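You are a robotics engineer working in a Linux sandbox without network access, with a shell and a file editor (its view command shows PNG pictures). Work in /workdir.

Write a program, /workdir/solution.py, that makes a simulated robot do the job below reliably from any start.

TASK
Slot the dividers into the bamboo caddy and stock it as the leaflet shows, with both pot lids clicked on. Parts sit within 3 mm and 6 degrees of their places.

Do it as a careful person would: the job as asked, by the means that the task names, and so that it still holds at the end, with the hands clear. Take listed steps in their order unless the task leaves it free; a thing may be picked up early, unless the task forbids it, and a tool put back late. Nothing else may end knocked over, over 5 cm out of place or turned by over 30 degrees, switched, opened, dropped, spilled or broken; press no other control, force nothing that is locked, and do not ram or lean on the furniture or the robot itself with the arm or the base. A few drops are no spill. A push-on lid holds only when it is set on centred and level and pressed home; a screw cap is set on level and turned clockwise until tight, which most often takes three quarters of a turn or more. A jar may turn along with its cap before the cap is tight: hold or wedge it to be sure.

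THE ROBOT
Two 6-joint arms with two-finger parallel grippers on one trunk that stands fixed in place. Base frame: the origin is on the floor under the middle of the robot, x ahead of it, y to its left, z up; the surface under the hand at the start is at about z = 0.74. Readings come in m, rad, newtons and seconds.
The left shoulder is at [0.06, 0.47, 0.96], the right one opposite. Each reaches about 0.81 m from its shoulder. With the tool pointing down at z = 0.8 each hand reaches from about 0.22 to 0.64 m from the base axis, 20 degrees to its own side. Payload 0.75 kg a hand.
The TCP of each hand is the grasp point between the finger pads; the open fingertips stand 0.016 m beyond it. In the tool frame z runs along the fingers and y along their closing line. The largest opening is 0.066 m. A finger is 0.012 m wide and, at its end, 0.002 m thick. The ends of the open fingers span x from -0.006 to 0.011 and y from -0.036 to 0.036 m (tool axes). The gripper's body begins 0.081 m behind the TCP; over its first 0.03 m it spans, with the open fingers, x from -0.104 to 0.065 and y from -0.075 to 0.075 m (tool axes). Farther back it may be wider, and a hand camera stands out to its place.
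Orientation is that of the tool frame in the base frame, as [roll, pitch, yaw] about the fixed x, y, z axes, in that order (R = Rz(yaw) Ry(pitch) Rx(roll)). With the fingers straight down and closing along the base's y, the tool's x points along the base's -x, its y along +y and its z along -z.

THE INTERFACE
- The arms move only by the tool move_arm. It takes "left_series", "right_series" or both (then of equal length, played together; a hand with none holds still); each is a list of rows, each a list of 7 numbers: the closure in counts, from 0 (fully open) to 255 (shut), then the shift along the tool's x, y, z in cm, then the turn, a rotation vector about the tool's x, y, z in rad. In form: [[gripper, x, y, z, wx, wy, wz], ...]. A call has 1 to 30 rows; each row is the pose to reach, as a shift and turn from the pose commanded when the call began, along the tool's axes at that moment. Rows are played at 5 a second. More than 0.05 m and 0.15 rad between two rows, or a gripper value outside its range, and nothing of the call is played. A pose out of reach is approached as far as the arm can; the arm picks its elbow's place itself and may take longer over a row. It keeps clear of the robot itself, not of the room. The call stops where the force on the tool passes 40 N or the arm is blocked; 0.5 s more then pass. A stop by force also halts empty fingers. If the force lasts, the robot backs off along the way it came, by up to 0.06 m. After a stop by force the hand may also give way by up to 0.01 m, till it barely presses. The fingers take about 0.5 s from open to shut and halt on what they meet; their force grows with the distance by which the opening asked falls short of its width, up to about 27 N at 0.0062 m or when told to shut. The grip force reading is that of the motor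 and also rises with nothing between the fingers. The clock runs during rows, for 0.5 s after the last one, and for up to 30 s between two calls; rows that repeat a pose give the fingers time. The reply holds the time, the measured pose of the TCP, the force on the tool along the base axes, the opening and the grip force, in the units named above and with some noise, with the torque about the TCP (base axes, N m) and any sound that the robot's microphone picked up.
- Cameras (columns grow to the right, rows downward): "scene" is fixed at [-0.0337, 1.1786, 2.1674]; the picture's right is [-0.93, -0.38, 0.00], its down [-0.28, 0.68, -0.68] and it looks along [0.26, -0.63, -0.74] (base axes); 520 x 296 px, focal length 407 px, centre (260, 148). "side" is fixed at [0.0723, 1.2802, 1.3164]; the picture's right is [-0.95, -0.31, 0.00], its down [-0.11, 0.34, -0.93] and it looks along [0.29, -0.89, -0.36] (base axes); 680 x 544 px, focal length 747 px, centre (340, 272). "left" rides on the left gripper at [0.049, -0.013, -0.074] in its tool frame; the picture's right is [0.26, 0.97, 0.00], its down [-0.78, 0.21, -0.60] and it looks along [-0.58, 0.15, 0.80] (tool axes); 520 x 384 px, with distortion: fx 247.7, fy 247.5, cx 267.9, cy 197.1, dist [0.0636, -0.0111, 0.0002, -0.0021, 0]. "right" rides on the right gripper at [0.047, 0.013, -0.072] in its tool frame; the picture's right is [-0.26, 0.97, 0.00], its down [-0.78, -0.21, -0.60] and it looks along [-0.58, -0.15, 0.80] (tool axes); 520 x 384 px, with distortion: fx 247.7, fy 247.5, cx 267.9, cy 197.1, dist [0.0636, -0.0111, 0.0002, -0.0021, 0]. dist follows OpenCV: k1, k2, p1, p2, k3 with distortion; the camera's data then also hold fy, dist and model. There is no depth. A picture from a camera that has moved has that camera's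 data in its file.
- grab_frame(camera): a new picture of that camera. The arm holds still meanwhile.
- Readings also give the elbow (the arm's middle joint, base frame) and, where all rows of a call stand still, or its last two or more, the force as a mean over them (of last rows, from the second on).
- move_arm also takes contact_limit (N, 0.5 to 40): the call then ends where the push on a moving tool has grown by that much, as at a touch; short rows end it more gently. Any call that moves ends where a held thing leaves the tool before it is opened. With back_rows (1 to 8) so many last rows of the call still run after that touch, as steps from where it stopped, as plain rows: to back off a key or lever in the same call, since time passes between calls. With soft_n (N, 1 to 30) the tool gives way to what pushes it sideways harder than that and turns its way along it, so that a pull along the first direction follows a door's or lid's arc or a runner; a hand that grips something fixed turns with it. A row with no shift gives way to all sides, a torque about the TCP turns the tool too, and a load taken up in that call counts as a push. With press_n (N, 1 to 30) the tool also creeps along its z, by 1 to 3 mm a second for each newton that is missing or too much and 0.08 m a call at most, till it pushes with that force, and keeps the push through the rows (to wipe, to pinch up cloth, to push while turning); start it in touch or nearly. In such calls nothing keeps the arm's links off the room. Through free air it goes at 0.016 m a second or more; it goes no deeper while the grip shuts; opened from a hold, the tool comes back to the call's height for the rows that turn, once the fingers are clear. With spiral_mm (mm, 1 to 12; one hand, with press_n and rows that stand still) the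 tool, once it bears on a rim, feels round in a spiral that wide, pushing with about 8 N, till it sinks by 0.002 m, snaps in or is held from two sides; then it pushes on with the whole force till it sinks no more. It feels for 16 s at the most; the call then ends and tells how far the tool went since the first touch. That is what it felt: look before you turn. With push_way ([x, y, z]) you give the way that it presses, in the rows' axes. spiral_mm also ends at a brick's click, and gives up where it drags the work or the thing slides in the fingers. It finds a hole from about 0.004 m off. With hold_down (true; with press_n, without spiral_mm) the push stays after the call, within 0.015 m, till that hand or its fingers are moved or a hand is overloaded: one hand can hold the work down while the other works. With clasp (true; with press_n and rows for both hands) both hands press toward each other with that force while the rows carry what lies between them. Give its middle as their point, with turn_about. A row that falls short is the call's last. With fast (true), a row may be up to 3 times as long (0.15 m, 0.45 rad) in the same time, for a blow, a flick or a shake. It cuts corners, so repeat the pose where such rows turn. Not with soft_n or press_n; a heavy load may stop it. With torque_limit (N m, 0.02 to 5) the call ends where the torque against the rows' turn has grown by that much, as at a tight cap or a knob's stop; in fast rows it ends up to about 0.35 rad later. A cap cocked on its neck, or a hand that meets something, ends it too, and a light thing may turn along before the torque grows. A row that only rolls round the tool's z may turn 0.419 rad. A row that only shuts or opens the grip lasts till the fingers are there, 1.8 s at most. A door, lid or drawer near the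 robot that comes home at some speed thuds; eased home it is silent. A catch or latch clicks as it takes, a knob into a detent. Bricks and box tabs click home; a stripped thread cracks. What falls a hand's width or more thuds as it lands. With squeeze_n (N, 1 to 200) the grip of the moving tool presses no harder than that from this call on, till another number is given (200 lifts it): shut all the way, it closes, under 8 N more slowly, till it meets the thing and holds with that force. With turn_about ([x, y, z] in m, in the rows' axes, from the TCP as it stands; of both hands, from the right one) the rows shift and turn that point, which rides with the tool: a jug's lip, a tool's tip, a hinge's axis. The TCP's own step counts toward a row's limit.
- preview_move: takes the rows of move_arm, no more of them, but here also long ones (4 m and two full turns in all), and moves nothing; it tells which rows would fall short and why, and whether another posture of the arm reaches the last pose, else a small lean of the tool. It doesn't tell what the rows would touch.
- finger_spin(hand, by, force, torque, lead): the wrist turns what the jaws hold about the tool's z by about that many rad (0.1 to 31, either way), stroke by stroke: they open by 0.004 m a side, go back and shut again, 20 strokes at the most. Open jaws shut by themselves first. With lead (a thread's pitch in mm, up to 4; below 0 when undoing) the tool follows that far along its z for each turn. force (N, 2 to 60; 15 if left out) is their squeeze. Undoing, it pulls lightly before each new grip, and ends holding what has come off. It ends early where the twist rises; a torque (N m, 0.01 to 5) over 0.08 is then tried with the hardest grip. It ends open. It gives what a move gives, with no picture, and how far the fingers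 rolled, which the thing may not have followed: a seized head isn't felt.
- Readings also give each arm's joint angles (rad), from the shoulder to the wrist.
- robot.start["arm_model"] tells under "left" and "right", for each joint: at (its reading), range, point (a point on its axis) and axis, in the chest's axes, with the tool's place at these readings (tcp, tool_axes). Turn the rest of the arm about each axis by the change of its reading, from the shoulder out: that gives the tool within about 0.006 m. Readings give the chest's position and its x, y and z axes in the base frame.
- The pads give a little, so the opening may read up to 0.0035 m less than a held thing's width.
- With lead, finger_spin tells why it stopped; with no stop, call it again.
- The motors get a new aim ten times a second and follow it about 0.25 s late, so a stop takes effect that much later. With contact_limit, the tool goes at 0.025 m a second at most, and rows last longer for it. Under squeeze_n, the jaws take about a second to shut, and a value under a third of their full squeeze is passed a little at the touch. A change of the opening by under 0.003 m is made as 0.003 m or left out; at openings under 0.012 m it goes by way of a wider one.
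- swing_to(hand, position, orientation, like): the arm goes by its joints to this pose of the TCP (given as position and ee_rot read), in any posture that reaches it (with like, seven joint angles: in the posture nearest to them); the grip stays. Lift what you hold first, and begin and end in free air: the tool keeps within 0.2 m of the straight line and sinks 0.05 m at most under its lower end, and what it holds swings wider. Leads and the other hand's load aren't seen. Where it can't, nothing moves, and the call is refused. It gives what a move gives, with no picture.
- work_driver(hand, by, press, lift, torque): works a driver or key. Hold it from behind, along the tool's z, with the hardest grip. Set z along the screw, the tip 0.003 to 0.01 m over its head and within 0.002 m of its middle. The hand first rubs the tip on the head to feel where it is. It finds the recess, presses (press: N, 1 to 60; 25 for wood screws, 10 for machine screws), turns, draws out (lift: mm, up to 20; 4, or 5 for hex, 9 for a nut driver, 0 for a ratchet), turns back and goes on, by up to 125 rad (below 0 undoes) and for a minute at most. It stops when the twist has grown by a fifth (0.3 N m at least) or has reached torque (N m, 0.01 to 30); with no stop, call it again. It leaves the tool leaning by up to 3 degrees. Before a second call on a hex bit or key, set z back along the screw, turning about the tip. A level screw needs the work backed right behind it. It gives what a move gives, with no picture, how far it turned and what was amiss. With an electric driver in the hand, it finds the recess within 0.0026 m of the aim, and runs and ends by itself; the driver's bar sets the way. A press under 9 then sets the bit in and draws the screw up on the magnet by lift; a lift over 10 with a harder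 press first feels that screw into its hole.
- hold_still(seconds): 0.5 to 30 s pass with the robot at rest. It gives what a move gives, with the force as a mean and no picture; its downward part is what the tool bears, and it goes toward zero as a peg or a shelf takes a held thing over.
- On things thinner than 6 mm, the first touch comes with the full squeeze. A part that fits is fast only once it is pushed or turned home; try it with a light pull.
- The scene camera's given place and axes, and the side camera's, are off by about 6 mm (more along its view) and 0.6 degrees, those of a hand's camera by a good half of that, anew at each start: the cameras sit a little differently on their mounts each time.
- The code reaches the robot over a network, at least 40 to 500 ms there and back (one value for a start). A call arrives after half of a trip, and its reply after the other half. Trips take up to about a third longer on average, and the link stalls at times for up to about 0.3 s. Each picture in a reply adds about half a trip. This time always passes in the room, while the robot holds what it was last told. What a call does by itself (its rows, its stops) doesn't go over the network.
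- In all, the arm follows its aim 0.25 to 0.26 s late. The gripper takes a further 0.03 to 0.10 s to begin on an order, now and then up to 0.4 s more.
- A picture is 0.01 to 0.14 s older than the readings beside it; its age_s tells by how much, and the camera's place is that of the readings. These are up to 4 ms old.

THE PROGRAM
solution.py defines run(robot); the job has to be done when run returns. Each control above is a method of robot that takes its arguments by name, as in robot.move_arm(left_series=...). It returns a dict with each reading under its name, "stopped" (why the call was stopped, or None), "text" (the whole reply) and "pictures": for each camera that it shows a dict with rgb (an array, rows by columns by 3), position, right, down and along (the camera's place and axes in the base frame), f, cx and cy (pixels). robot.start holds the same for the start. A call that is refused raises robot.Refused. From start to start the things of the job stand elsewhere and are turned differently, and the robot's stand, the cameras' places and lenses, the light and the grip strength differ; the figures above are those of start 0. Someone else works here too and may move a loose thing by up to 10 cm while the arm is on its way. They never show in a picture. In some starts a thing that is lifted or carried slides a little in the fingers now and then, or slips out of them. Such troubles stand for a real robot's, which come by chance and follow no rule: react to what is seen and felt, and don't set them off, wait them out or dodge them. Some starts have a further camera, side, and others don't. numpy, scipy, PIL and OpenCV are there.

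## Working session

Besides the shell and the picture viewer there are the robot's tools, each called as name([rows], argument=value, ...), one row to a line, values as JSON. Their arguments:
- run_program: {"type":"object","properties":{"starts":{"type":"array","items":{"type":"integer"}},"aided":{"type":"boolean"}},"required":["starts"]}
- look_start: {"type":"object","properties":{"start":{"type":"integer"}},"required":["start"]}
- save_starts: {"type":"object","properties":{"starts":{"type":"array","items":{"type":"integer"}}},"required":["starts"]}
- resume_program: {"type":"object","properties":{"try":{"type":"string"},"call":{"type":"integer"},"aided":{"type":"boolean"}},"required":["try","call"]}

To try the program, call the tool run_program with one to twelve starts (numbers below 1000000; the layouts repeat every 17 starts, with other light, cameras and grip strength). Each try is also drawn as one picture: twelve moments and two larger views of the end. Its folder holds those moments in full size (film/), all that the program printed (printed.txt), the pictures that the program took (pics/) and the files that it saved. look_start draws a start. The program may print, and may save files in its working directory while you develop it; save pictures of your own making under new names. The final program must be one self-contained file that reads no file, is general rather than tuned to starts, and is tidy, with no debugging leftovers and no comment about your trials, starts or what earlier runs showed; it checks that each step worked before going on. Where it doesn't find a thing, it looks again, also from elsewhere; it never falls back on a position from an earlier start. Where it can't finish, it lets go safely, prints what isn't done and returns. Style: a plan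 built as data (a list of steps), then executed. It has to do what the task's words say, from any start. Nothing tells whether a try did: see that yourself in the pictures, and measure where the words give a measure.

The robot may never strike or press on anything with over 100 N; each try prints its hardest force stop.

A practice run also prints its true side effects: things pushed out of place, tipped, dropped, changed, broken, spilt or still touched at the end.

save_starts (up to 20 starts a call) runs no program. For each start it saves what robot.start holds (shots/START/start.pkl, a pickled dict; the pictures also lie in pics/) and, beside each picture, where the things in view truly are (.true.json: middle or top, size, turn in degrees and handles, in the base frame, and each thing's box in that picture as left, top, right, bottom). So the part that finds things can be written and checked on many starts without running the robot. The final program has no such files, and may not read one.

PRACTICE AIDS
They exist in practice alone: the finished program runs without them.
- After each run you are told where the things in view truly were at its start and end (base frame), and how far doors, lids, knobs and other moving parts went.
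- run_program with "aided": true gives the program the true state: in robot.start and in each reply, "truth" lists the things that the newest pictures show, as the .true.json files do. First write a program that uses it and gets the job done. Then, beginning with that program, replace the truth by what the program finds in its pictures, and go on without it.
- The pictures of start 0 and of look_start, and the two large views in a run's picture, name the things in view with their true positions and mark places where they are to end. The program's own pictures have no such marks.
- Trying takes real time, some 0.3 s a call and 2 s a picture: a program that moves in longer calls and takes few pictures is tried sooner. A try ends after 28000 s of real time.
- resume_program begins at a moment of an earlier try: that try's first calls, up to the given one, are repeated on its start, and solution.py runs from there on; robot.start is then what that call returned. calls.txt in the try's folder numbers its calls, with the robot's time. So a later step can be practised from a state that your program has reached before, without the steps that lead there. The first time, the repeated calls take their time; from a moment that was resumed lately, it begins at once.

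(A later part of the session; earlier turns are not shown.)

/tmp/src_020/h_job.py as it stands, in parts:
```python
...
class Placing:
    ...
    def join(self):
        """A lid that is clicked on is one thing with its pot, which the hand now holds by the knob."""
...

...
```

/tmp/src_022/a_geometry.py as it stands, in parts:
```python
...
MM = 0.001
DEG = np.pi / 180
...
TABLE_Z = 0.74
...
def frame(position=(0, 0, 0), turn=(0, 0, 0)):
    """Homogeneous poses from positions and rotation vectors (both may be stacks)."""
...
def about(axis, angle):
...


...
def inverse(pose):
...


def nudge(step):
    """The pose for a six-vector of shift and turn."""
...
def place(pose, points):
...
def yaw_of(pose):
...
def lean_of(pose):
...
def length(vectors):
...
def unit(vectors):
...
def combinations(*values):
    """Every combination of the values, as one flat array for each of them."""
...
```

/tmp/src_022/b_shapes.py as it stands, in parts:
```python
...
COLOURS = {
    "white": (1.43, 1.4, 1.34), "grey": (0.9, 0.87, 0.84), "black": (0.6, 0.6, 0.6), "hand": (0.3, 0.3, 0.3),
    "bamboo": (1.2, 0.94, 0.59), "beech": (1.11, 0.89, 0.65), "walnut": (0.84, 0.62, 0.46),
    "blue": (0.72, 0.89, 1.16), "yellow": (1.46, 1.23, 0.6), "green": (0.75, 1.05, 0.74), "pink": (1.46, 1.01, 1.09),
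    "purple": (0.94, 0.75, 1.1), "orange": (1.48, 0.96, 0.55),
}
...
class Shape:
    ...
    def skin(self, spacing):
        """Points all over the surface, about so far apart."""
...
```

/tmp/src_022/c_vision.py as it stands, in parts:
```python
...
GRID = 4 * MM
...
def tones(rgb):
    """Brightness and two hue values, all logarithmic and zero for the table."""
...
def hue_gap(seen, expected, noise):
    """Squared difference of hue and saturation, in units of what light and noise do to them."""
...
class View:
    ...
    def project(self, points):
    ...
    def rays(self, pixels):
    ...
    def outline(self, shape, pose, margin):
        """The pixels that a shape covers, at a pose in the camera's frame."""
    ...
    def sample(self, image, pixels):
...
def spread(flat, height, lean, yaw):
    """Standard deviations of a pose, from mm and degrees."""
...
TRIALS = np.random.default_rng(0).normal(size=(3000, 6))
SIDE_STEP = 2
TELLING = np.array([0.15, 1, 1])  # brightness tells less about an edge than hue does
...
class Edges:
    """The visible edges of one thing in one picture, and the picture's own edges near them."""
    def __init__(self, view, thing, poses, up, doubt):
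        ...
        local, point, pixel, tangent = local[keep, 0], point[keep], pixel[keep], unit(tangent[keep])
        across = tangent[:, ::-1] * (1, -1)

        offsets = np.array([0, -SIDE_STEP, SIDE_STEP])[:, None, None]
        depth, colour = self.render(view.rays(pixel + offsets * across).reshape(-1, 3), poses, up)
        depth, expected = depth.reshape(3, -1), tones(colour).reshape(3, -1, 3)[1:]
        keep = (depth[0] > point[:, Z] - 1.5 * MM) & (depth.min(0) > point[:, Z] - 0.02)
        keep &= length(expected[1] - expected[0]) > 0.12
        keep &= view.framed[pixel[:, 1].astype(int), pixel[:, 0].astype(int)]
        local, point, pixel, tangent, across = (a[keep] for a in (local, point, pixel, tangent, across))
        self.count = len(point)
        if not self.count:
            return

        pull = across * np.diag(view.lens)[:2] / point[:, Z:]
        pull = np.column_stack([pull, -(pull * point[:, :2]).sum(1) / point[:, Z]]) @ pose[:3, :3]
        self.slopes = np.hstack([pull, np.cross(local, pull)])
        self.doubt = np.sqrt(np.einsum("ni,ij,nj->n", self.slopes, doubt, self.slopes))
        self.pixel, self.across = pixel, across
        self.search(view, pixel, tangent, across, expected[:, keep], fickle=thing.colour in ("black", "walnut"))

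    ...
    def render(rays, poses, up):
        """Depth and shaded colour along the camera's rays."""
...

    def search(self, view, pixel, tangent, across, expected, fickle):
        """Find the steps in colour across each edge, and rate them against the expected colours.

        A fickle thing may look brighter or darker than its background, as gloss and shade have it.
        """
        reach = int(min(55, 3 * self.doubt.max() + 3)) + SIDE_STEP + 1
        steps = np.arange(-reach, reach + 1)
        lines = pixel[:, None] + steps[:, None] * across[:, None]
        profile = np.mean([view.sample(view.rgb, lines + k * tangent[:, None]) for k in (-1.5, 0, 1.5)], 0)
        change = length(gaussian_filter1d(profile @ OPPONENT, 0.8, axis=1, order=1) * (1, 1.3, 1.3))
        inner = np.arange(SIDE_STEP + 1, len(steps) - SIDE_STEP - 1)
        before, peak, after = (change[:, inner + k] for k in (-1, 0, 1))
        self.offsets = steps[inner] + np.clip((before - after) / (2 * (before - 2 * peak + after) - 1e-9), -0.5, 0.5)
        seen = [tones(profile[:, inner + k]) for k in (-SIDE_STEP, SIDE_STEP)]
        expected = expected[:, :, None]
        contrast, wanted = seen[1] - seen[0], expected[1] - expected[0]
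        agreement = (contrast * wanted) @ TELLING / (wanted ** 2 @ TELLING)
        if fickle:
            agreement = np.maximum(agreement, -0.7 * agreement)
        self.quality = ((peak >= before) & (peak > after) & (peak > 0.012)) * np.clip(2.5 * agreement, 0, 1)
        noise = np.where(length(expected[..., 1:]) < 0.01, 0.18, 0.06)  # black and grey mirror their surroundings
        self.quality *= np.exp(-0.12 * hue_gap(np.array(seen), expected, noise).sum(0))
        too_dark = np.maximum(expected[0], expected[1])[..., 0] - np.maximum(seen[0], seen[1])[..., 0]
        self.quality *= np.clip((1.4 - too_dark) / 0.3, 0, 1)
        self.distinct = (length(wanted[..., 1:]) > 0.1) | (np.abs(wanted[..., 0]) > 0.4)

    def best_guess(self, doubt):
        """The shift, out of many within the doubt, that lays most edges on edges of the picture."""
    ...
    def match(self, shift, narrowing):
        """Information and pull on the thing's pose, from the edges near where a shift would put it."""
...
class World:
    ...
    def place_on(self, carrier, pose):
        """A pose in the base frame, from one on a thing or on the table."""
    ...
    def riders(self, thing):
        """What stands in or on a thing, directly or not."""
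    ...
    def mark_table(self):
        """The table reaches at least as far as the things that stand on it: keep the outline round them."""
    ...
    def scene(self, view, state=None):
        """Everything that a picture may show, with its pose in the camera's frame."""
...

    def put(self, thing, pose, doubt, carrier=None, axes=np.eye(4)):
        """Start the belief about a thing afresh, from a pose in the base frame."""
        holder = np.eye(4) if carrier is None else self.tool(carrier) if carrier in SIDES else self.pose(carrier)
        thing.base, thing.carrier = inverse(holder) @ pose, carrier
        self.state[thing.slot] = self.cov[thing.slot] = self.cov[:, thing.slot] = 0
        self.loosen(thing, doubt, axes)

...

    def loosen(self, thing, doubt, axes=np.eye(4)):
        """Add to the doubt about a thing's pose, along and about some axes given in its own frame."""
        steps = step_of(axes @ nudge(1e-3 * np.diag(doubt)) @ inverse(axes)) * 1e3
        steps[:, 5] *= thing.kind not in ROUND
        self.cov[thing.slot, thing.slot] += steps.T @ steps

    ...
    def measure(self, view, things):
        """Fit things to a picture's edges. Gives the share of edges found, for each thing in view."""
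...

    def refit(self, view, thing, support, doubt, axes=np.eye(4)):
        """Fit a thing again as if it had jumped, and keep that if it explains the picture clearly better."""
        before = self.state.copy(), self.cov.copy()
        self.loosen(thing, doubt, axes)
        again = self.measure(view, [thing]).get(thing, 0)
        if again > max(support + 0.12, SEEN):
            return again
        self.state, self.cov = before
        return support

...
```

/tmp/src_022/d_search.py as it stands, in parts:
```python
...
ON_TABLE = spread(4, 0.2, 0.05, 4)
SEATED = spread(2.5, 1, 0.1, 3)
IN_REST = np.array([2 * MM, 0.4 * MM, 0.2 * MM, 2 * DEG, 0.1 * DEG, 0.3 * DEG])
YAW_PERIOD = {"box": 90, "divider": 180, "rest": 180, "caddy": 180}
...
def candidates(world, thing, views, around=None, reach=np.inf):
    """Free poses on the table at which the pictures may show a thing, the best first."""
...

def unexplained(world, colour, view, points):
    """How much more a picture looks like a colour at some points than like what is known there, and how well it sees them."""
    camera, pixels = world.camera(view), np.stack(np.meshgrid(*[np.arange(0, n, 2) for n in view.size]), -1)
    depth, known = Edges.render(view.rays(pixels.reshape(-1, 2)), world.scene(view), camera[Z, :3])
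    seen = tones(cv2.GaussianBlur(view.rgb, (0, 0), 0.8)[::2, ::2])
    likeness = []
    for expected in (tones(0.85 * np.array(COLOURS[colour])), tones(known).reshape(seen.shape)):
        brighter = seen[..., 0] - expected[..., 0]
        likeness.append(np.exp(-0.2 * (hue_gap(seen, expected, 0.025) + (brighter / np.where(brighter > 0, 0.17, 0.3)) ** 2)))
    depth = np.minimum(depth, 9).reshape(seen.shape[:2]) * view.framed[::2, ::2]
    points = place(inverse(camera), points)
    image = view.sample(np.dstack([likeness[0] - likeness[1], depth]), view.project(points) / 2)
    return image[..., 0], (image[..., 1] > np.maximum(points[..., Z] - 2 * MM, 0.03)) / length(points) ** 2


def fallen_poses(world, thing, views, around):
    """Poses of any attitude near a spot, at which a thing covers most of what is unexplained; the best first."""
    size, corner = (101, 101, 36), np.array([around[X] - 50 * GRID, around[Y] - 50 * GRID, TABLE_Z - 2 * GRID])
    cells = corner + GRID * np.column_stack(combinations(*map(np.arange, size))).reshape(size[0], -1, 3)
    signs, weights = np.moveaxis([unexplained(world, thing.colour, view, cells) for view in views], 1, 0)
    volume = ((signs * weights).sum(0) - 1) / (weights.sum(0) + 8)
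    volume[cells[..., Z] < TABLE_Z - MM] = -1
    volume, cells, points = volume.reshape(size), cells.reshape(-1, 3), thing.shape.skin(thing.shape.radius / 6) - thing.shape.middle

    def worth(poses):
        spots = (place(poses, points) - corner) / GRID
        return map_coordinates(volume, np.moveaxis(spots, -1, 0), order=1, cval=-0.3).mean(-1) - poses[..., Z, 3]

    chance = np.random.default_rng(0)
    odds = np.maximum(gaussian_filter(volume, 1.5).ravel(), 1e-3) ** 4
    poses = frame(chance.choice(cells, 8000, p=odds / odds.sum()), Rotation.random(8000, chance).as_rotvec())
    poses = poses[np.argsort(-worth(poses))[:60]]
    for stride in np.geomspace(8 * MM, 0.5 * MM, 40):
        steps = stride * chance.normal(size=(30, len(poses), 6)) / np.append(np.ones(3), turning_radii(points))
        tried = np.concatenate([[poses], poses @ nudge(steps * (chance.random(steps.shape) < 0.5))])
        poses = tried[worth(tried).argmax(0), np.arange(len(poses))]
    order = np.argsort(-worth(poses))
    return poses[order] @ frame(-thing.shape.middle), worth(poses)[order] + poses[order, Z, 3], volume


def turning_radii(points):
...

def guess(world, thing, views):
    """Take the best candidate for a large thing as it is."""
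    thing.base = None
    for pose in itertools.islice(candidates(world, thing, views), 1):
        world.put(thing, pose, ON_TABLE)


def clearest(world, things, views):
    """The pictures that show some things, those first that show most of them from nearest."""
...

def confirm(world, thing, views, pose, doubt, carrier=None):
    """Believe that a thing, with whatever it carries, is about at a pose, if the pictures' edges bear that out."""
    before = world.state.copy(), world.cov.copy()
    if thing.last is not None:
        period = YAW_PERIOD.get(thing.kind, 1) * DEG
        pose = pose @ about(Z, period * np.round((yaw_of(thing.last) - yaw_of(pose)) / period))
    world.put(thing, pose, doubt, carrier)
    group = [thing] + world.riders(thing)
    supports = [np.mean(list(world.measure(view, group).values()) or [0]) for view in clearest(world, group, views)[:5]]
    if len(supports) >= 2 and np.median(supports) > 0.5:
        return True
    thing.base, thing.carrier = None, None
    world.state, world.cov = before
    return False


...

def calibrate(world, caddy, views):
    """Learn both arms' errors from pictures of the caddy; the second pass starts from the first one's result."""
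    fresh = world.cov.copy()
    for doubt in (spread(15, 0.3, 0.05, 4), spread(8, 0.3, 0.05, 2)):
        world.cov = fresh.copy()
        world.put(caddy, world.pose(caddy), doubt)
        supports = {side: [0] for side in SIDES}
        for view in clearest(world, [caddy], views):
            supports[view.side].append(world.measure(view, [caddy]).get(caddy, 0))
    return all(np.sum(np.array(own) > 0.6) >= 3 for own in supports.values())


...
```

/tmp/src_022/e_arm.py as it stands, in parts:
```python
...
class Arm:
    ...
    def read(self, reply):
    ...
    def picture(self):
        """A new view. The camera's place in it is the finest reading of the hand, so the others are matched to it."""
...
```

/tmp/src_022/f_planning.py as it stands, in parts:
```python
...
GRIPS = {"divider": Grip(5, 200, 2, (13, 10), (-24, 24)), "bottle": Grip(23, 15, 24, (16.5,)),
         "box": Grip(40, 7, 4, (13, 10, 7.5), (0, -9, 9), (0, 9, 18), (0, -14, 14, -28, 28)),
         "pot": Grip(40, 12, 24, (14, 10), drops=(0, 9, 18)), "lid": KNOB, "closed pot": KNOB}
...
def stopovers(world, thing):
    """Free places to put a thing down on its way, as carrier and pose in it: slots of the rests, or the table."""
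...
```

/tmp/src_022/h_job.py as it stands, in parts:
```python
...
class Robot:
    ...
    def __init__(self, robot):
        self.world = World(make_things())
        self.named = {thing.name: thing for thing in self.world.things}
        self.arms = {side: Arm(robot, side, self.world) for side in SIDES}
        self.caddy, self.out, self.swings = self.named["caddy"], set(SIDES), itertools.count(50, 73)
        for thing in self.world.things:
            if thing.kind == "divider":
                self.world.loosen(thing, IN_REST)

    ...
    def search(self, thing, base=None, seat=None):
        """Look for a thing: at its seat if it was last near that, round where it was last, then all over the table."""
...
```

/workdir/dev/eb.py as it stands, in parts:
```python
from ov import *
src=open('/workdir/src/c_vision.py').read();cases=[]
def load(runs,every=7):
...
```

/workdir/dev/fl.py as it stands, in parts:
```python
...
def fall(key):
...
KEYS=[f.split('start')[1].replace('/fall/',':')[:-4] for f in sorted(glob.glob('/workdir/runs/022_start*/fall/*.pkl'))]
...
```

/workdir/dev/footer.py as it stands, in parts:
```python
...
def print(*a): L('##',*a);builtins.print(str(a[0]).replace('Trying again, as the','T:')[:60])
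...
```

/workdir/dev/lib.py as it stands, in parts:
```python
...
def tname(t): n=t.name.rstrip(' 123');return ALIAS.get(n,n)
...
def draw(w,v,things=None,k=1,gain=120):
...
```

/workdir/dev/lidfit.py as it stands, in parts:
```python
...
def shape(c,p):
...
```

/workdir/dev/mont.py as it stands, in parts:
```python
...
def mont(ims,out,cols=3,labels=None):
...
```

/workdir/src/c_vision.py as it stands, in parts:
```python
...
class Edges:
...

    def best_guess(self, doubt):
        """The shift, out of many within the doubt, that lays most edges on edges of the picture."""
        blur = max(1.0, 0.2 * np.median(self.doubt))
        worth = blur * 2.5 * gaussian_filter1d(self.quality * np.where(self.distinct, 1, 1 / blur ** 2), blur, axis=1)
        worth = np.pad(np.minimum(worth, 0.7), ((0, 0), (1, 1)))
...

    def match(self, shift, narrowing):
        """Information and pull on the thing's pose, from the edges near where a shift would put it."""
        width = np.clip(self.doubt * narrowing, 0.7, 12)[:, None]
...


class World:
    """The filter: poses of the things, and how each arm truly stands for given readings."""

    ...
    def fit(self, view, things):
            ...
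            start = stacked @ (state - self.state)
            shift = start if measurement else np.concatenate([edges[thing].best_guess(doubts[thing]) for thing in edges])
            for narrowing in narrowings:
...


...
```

```bash
cd /workdir && python - <<'EOF'
import re
def sub(f,a,b):
    s=open(f).read();assert s.count(a)==1,(f,a,s.count(a));open(f,'w').write(s.replace(a,b))
V='src/c_vision.py'
sub(V,"""        keep &= view.framed[pixel[:, 1].astype(int), pixel[:, 0].astype(int)]
        local,""","""        keep &= view.framed[pixel[:, 1].astype(int), pixel[:, 0].astype(int)]
        self.expected, self.nearby = expected[:, keep, None], (depth[1:] < point[:, Z] + 0.015)[:, keep, None]
        local,""")
sub(V,"self.search(view, pixel, tangent, across, expected[:, keep], fickle","self.search(view, pixel, tangent, across, fickle")
sub(V,"def search(self, view, pixel, tangent, across, expected, fickle):","def search(self, view, pixel, tangent, across, fickle):")
a=open(V).read();i=a.index("        seen = [tones(profile[:, inner + k])");j=a.index("        self.distinct = ")
a=a[:i]+'''        seen, expected = np.array([tones(profile[:, inner + k]) for k in (-SIDE_STEP, SIDE_STEP)]), self.expected
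        contrast, wanted = seen[1] - seen[0], expected[1] - expected[0]
        agreement = (contrast * wanted) @ TELLING / (wanted ** 2 @ TELLING)
        if fickle:
            agreement = np.maximum(agreement, -0.7 * agreement)
        noise = np.where(length(expected[..., 1:]) < 0.01, 0.18, 0.06)  # black and grey mirror their surroundings
        matching = np.exp(-0.12 * hue_gap(seen, expected, noise))
        as_expected = np.clip(2.5 * agreement, 0, 1) * matching.prod(0)
        other_background = 0.45 * np.clip(4 * length(contrast) - 0.5, 0, 1) * matching.prod(0, where=self.nearby)
        too_dark = expected[..., 0].max(0) - seen[..., 0].max(0)
        self.quality = (((peak >= before) & (peak > after) & (peak > 0.012))
                        * np.maximum(as_expected, other_background) * np.clip((1.4 - too_dark) / 0.3, 0, 1))
'''+a[j:]
open(V,'w').write(a)
sub(V,'''    def loosen(self, thing, doubt, axes=np.eye(4)):
        """Add to the doubt about a thing's pose, along and about some axes given in its own frame."""
''','''    def loosen(self, thing, doubt, axes=None):
        """Add to the doubt about a thing's pose, along and about level axes or some given in its own frame."""
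        if axes is None:
            pose = self.pose(thing)
            axes = frame(thing.shape.middle, unit(np.cross((0, 0, 1), pose[Z, :3])) * lean_of(pose))
''')
sub(V,"def put(self, thing, pose, doubt, carrier=None, axes=np.eye(4)):","def put(self, thing, pose, doubt, carrier=None, axes=None):")
sub(V,"def refit(self, view, thing, support, doubt, axes=np.eye(4)):","def refit(self, view, thing, support, doubt, axes=None):")
sub('src/h_job.py',"self.world.loosen(thing, IN_REST)","self.world.loosen(thing, IN_REST, np.eye(4))")

S='src/d_search.py'
a=open(S).read();i=a.index("def unexplained(");j=a.index("def guess(")
a=a[:i]+'''def unexplained(world, colour, view, points):
    """How much more a picture looks like a colour at some points than like what is known there, and how well it sees them."""
    camera, poses = world.camera(view), world.scene(view)
    pixels = np.stack(np.meshgrid(*[np.arange(0, n, 2) for n in view.size]), -1)
    depth, known = Edges.render(view.rays(pixels.reshape(-1, 2)), poses, camera[Z, :3])
    seen, likeness = tones(cv2.GaussianBlur(view.rgb, (0, 0), 0.8)[::2, ::2]), []
    for expected in (tones(0.85 * np.array(COLOURS[colour])), tones(known).reshape(seen.shape)):
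        brighter = seen[..., 0] - expected[..., 0]
        odd = brighter / np.where(brighter > 0, 0.17, 0.3)
        likeness.append(np.exp(-0.2 * (hue_gap(seen, expected, 0.025) + odd ** 2)))
    usable = view.framed.copy()
    for leaflet in (thing for thing in poses if thing.kind == "leaflet"):
        usable &= ~view.outline(leaflet.shape, poses[leaflet], margin=4)
    depth = np.minimum(depth, 9).reshape(seen.shape[:2]) * usable[::2, ::2]
    points = place(inverse(camera), points)
    image = view.sample(np.dstack([likeness[0] - likeness[1], depth]), view.project(points) / 2)
    return image[..., 0], (image[..., 1] > np.maximum(points[..., Z] - 2 * MM, 0.03)) / length(points) ** 2


def fallen_poses(world, thing, views, around, reach):
    """Poses of any attitude within reach of a spot, at which a thing covers much that is unexplained; the best first."""
    low = np.append(np.maximum(around[:2] - reach, (0.15, -0.7)), TABLE_Z - 2 * GRID)
    size = ((np.append(np.minimum(around[:2] + reach, (0.8, 0.7)), TABLE_Z + 0.14) - low) / GRID).astype(int)
    cells = low + GRID * np.column_stack(combinations(*map(np.arange, size))).reshape(size[0], -1, 3)
    votes, weights = -1, 8
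    for view in views:
        vote, weight = unexplained(world, thing.colour, view, cells)
        votes, weights = votes + vote * weight, weights + weight
    volume = np.where(cells[..., Z] < TABLE_Z - MM, -1, votes / weights).reshape(size)
    points = thing.shape.skin(thing.shape.radius / 6) - thing.shape.middle
    levers = np.append(np.ones(3), np.sqrt((points ** 2).mean(0).sum() - (points ** 2).mean(0)))

    def worth(poses):
        spots = np.moveaxis(place(poses, points) - low, -1, 0) / GRID
        return map_coordinates(volume, spots, order=1, cval=-0.3).mean(-1) - (poses[..., Z, 3] - TABLE_Z)

    chance, odds = np.random.default_rng(0), np.maximum(gaussian_filter(volume, 1.5).ravel(), 1e-3) ** 3
    poses = frame(chance.choice(cells.reshape(-1, 3), 8000, p=odds / odds.sum()), Rotation.random(8000, chance).as_rotvec())
    poses = poses[np.argsort(-worth(poses))[:60]]
    for stride in np.geomspace(8 * MM, 0.5 * MM, 40):
        steps = stride * chance.normal(size=(30, len(poses), 6)) / levers
        tried = np.concatenate([[poses], poses @ nudge(steps * (chance.random(steps.shape) < 0.5))])
        poses = tried[worth(tried).argmax(0), np.arange(len(poses))]
    poses = poses[np.argsort(-worth(poses))]
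    for _ in range(4):
        if len(poses) and worth(poses[0]) > 0:
            yield from poses[0] @ about(X, np.array([0, np.pi])) @ frame(-thing.shape.middle)
            poses = poses[(length(poses[:, :3, 3] - poses[0, :3, 3]) > 0.012) | (np.abs(poses[:, :3, Z] @ poses[0, :3, Z]) < 0.9)]


'''+a[j:]
i=a.index("def confirm(");j=a.index("def calibrate(")
a=a[:i]+'''def try_pose(world, thing, views, pose, doubt, carrier):
    """Fit a thing, with whatever it carries, from a pose. Gives how well the pictures' edges bear that out."""
    if thing.last is not None:
        period = YAW_PERIOD.get(thing.kind, 1) * DEG
        pose = pose @ about(Z, period * np.round((yaw_of(thing.last) - yaw_of(pose)) / period))
    world.put(thing, pose, doubt, carrier)
    group = [thing] + world.riders(thing)
    supports = [np.mean(list(world.measure(view, group).values()) or [0]) for view in clearest(world, group, views)[:5]]
    unlikely = 0.08 * lean_of(world.pose(thing)) / np.pi + 0.05 * (doubt is FALLEN)
    return (np.mean(supports) + np.median(supports)) / 2 - unlikely if len(supports) >= 2 else 0


def identify(world, thing, views, guesses):
    """Believe the guess (pose, doubt and carrier) that is borne out best, if any is well enough."""
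    start = best = None, None, world.state, world.cov
    record = 0.5
    for pose, doubt, carrier in guesses:
        world.state, world.cov = start[2].copy(), start[3].copy()
        score = try_pose(world, thing, views, pose, doubt, carrier)
        if score > record:
            best, record = (thing.base, thing.carrier, world.state, world.cov), score
        thing.base, thing.carrier, world.state, world.cov = start
        if record > CERTAIN:
            break
    thing.base, thing.carrier, world.state, world.cov = best
    return best is not start


def standing(world, thing, views, around=None, reach=np.inf):
    """Guesses for a thing that stands on the table."""
    return ((pose, ON_TABLE, None) for pose in candidates(world, thing, views, around, reach))


def anywhere(world, thing, views, seats, reach):
    """Guesses for a lost thing, within reach of where it was: in one of some seats, standing, or fallen."""
    around = thing.last[:3, 3]
    for carrier, seat in seats:
        if length((world.place_on(carrier, seat)[:3, 3] - around)[:2]) < reach:
            yield world.place_on(carrier, seat), SEATED, carrier
    yield from standing(world, thing, views, around, reach)
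    if thing.kind in GRIPS:
        yield from ((pose, FALLEN, None) for pose in fallen_poses(world, thing, views, around, reach))


'''+a[j:]
a=a.replace("IN_REST = ","FALLEN = spread(3, 3, 6, 6)\nCERTAIN = 0.8\nIN_REST = ")
open(S,'w').write(a)
EOF
cd dev && cat > fl2.py <<'EOF'
from fl import *
def err(t,p,K):
    m=place(p,t.shape.middle[None])[0];c=min([k for k in K if k['name']==tname(t)],key=lambda k:length(m-k['centre']))
    return '%d/%d d%.0f'%(lean_of(p)/DEG+.5,c['tilt'],length(m-c['centre'])/MM)
_t=try_pose
def try_pose(w,t,V,pose,doubt,carrier):
    r=_t(w,t,V,pose,doubt,carrier);O.append((r,'%s %d:%s'%('F' if doubt is FALLEN else 'S' if carrier else 'T',100*r,err(t,w.pose(t),K))));return r
NV=int(os.environ.get('NV',8))
for k in sys.argv[1:] or KEYS:
    w,T,t,V,c=fall(k);t0=time.time();s,n=k.split(':');K=pickle.load(open(f'/workdir/runs/022_start{s}/fall/{n}.pkl','rb'))[-1];O=[];w.mark_table()
    V=V[:NV];ok=identify(w,t,V,anywhere(w,t,V,stopovers(w,t) if t.kind=='divider' else [],.2))
    print('%-14s'%k,'OK' if ok else '--',c and c['tilt'],'|',' | '.join(o[1] for o in sorted(O)[::-1][:3]),'n%d %.0fs'%(len(O),time.time()-t0),flush=True)
EOF
(NV=4 python fl2.py > /tmp/f4.txt 2>&1 &) ; python fl2.py; sleep 5; cat /tmp/f4.txt
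```

```text
2:lid1         OK 0 |  n0 1s
2:lid2         OK 0 |  n0 1s
2:longd        -- 102 |  n0 10s
2:padpot       OK 0 |  n0 1s
2:shampoo      -- 91 |  n0 8s
2:shortd1      OK 118 |  n0 6s
2:shortd3      OK 0 |  n0 6s
2:showercapbox OK 0 |  n0 1s
2:showergel    OK 91 |  n0 5s
2:swabpot      OK 0 |  n0 1s
5:bathcubebox  OK 0 |  n0 1s
5:lid1         OK 0 |  n0 1s
5:lid2         OK 0 |  n0 1s
5:longd        OK 0 |  n0 2s
5:padpot       OK 0 |  n0 9s
5:shampoo      OK 91 |  n0 5s
5:shortd1      OK 0 |  n0 6s
5:shortd3      OK 0 |  n0 6s
5:showercapbox OK 0 |  n0 1s
5:showergel    OK 91 |  n0 5s
5:swabpot      OK 0 |  n0 1s
9:lid1         OK 130 |  n0 6s
9:lid2         -- 130 |  n0 6s
9:longd        OK 0 |  n0 0s
9:padpot       OK 0 |  n0 5s
9:shampoo      OK 91 |  n0 4s
9:shortd1      OK 0 |  n0 0s
9:shortd3      OK 0 |  n0 0s
9:showercapbox OK 42 |  n0 5s
9:swabpot      OK 90 |  n0 5s
2:lid1         OK 0 |  n0 0s
2:lid2         OK 0 |  n0 0s
2:longd        -- 102 |  n0 6s
2:padpot       OK 0 |  n0 0s
2:shampoo      OK 91 |  n0 6s
2:shortd1      OK 118 |  n0 4s
2:shortd3      OK 0 |  n0 5s
2:showercapbox OK 0 |  n0 1s
2:showergel    OK 91 |  n0 4s
2:swabpot      OK 0 |  n0 0s
5:bathcubebox  OK 0 |  n0 1s
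5:lid1         OK 0 |  n0 0s
5:lid2         OK 0 |  n0 1s
5:longd        OK 0 |  n0 2s
5:padpot       OK 0 |  n0 5s
5:shampoo      OK 91 |  n0 4s
5:shortd1      OK 0 |  n0 1s
5:shortd3      -- 0 |  n0 6s
5:showercapbox OK 0 |  n0 0s
5:showergel    OK 91 |  n0 5s
5:swabpot      OK 0 |  n0 1s
9:lid1         OK 130 |  n0 5s
9:lid2         OK 130 |  n0 5s
9:longd        OK 0 |  n0 0s
9:padpot       OK 0 |  n0 6s
9:shampoo      OK 91 |  n0 4s
9:shortd1      OK 0 |  n0 0s
9:shortd3      OK 0 |  n0 0s
9:showercapbox OK 42 |  n0 5s
9:swabpot      OK 90 |  n0 4s
```

```bash
cd /workdir/dev && sed -i 's/^NV=/import lib;lib.try_pose=try_pose\nNV=/' fl2.py && (NV=4 python fl2.py > /tmp/f4.txt 2>&1 &) ; cd /workdir/dev; python fl2.py; sleep 5; echo; grep -v ' n1 ' /tmp/f4.txt
```

```text
2:lid1         OK 0 | T 99:0/0 d8 n1 1s
2:lid2         OK 0 | T 95:0/0 d6 n1 1s
2:longd        -- 102 | F 48:102/102 d3 | T 38:0/102 d178 | S 36:0/102 d35 n13 10s
2:padpot       OK 0 | T 90:0/0 d177 n1 1s
2:shampoo      -- 91 | F 37:81/91 d4 | F 34:82/91 d4 | T 15:0/91 d45 n8 7s
2:shortd1      OK 118 | F 82:120/118 d6 | T 53:0/118 d8 | S 48:0/118 d28 n6 6s
2:shortd3      OK 0 | F 83:117/117 d6 | T 49:0/117 d17 | S 49:0/117 d26 n8 5s
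2:showercapbox OK 0 | T 96:0/0 d7 n1 1s
2:showergel    OK 91 | F 87:92/91 d6 | T 15:0/91 d30 | T 14:0/91 d41 n5 5s
2:swabpot      OK 0 | T 98:0/0 d7 n1 1s
5:bathcubebox  OK 0 | T 95:0/0 d2 n1 1s
5:lid1         OK 0 | T 94:0/0 d4 n1 1s
5:lid2         OK 0 | T 97:0/0 d3 n1 1s
5:longd        OK 0 | T 98:0/0 d2 | S 33:0/0 d72 n2 2s
5:padpot       OK 0 | T 73:0/0 d254 | T 68:0/0 d3 | T 36:0/0 d253 n12 7s
5:shampoo      OK 91 | F 86:92/91 d1 | T 19:0/91 d39 | T 12:0/91 d27 n5 5s
5:shortd1      OK 0 | F 90:0/0 d4 | T 73:0/0 d237 | T 49:0/0 d215 n6 5s
5:shortd3      OK 0 | F 74:105/102 d4 | F 69:76/102 d4 | S 47:0/102 d38 n8 6s
5:showercapbox OK 0 | T 93:0/0 d2 n1 1s
5:showergel    OK 91 | F 86:92/91 d4 | T 20:0/91 d27 | T 14:0/91 d39 n4 6s
5:swabpot      OK 0 | T 99:0/0 d3 n1 1s
9:lid1         OK 130 | F 75:127/130 d3 | F 38:55/130 d5 | T 28:0/130 d5 n5 5s
9:lid2         -- 130 | T 30:0/130 d6 | T 22:0/130 d9 | T 18:0/130 d22 n11 6s
9:longd        OK 0 | S 82:0/0 d8 n1 0s
9:padpot       OK 0 | T 78:0/0 d4 | F 41:92/0 d108 | F 41:91/0 d101 n12 5s
9:shampoo      OK 91 | F 86:90/91 d2 | T 17:0/91 d37 | T 11:0/91 d29 n5 4s
9:shortd1      OK 0 | S 91:0/0 d3 n1 0s
9:shortd3      OK 0 | S 83:0/0 d214 n1 0s
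9:showercapbox OK 42 | F 87:138/42 d3 | T 39:0/42 d10 | T 33:0/42 d10 n5 4s
9:swabpot      OK 90 | F 83:89/90 d5 | T 21:0/90 d280 | T 19:0/90 d11 n5 4s

2:longd        -- 102 | T 44:0/102 d180 | F 34:167/102 d29 | F 32:150/102 d47 n13 7s
2:shampoo      OK 91 | F 56:90/91 d7 | F 46:99/91 d6 | F 29:78/91 d6 n12 6s
2:shortd1      OK 118 | F 86:120/118 d6 | S 53:0/118 d26 | T 50:0/118 d11 n6 4s
2:shortd3      OK 0 | F 81:118/117 d6 | S 78:0/0 d172 | T 58:0/0 d26 n8 5s
2:showergel    OK 91 | F 85:92/91 d7 | T 35:0/91 d31 | T 26:0/91 d38 n5 5s
5:longd        OK 0 | T 99:0/0 d2 | S 30:0/0 d70 n2 2s
5:padpot       OK 0 | T 79:0/0 d255 | T 76:0/0 d3 | F 25:89/0 d199 n12 5s
5:shampoo      OK 91 | F 86:92/91 d1 | T 23:0/91 d37 | T 18:0/91 d28 n5 4s
5:shortd1      OK 0 | T 82:0/0 d236 | S 43:0/0 d13 n2 2s
5:shortd3      -- 0 | S 49:0/0 d35 | S 48:0/0 d14 | F 37:18/102 d14 n14 5s
5:showergel    OK 91 | F 81:91/91 d4 | T 19:0/91 d29 | T 13:0/91 d39 n5 4s
9:lid1         OK 130 | F 66:133/130 d3 | T 48:0/130 d2 | F 43:50/130 d4 n10 5s
9:lid2         OK 130 | T 55:0/130 d3 | F 32:95/130 d10 | T 17:0/130 d9 n10 5s
9:padpot       OK 0 | T 78:0/0 d4 | F 44:89/0 d100 | F 42:88/0 d99 n12 6s
9:shampoo      OK 91 | F 90:89/91 d2 | T 10:0/91 d39 | T 1:0/91 d38 n5 4s
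9:showercapbox OK 42 | F 86:138/42 d3 | T 42:0/42 d19 | T 28:0/42 d10 n5 5s
9:swabpot      OK 90 | F 87:90/90 d6 | T 21:0/90 d283 | T 20:0/90 d12 n5 5s
```

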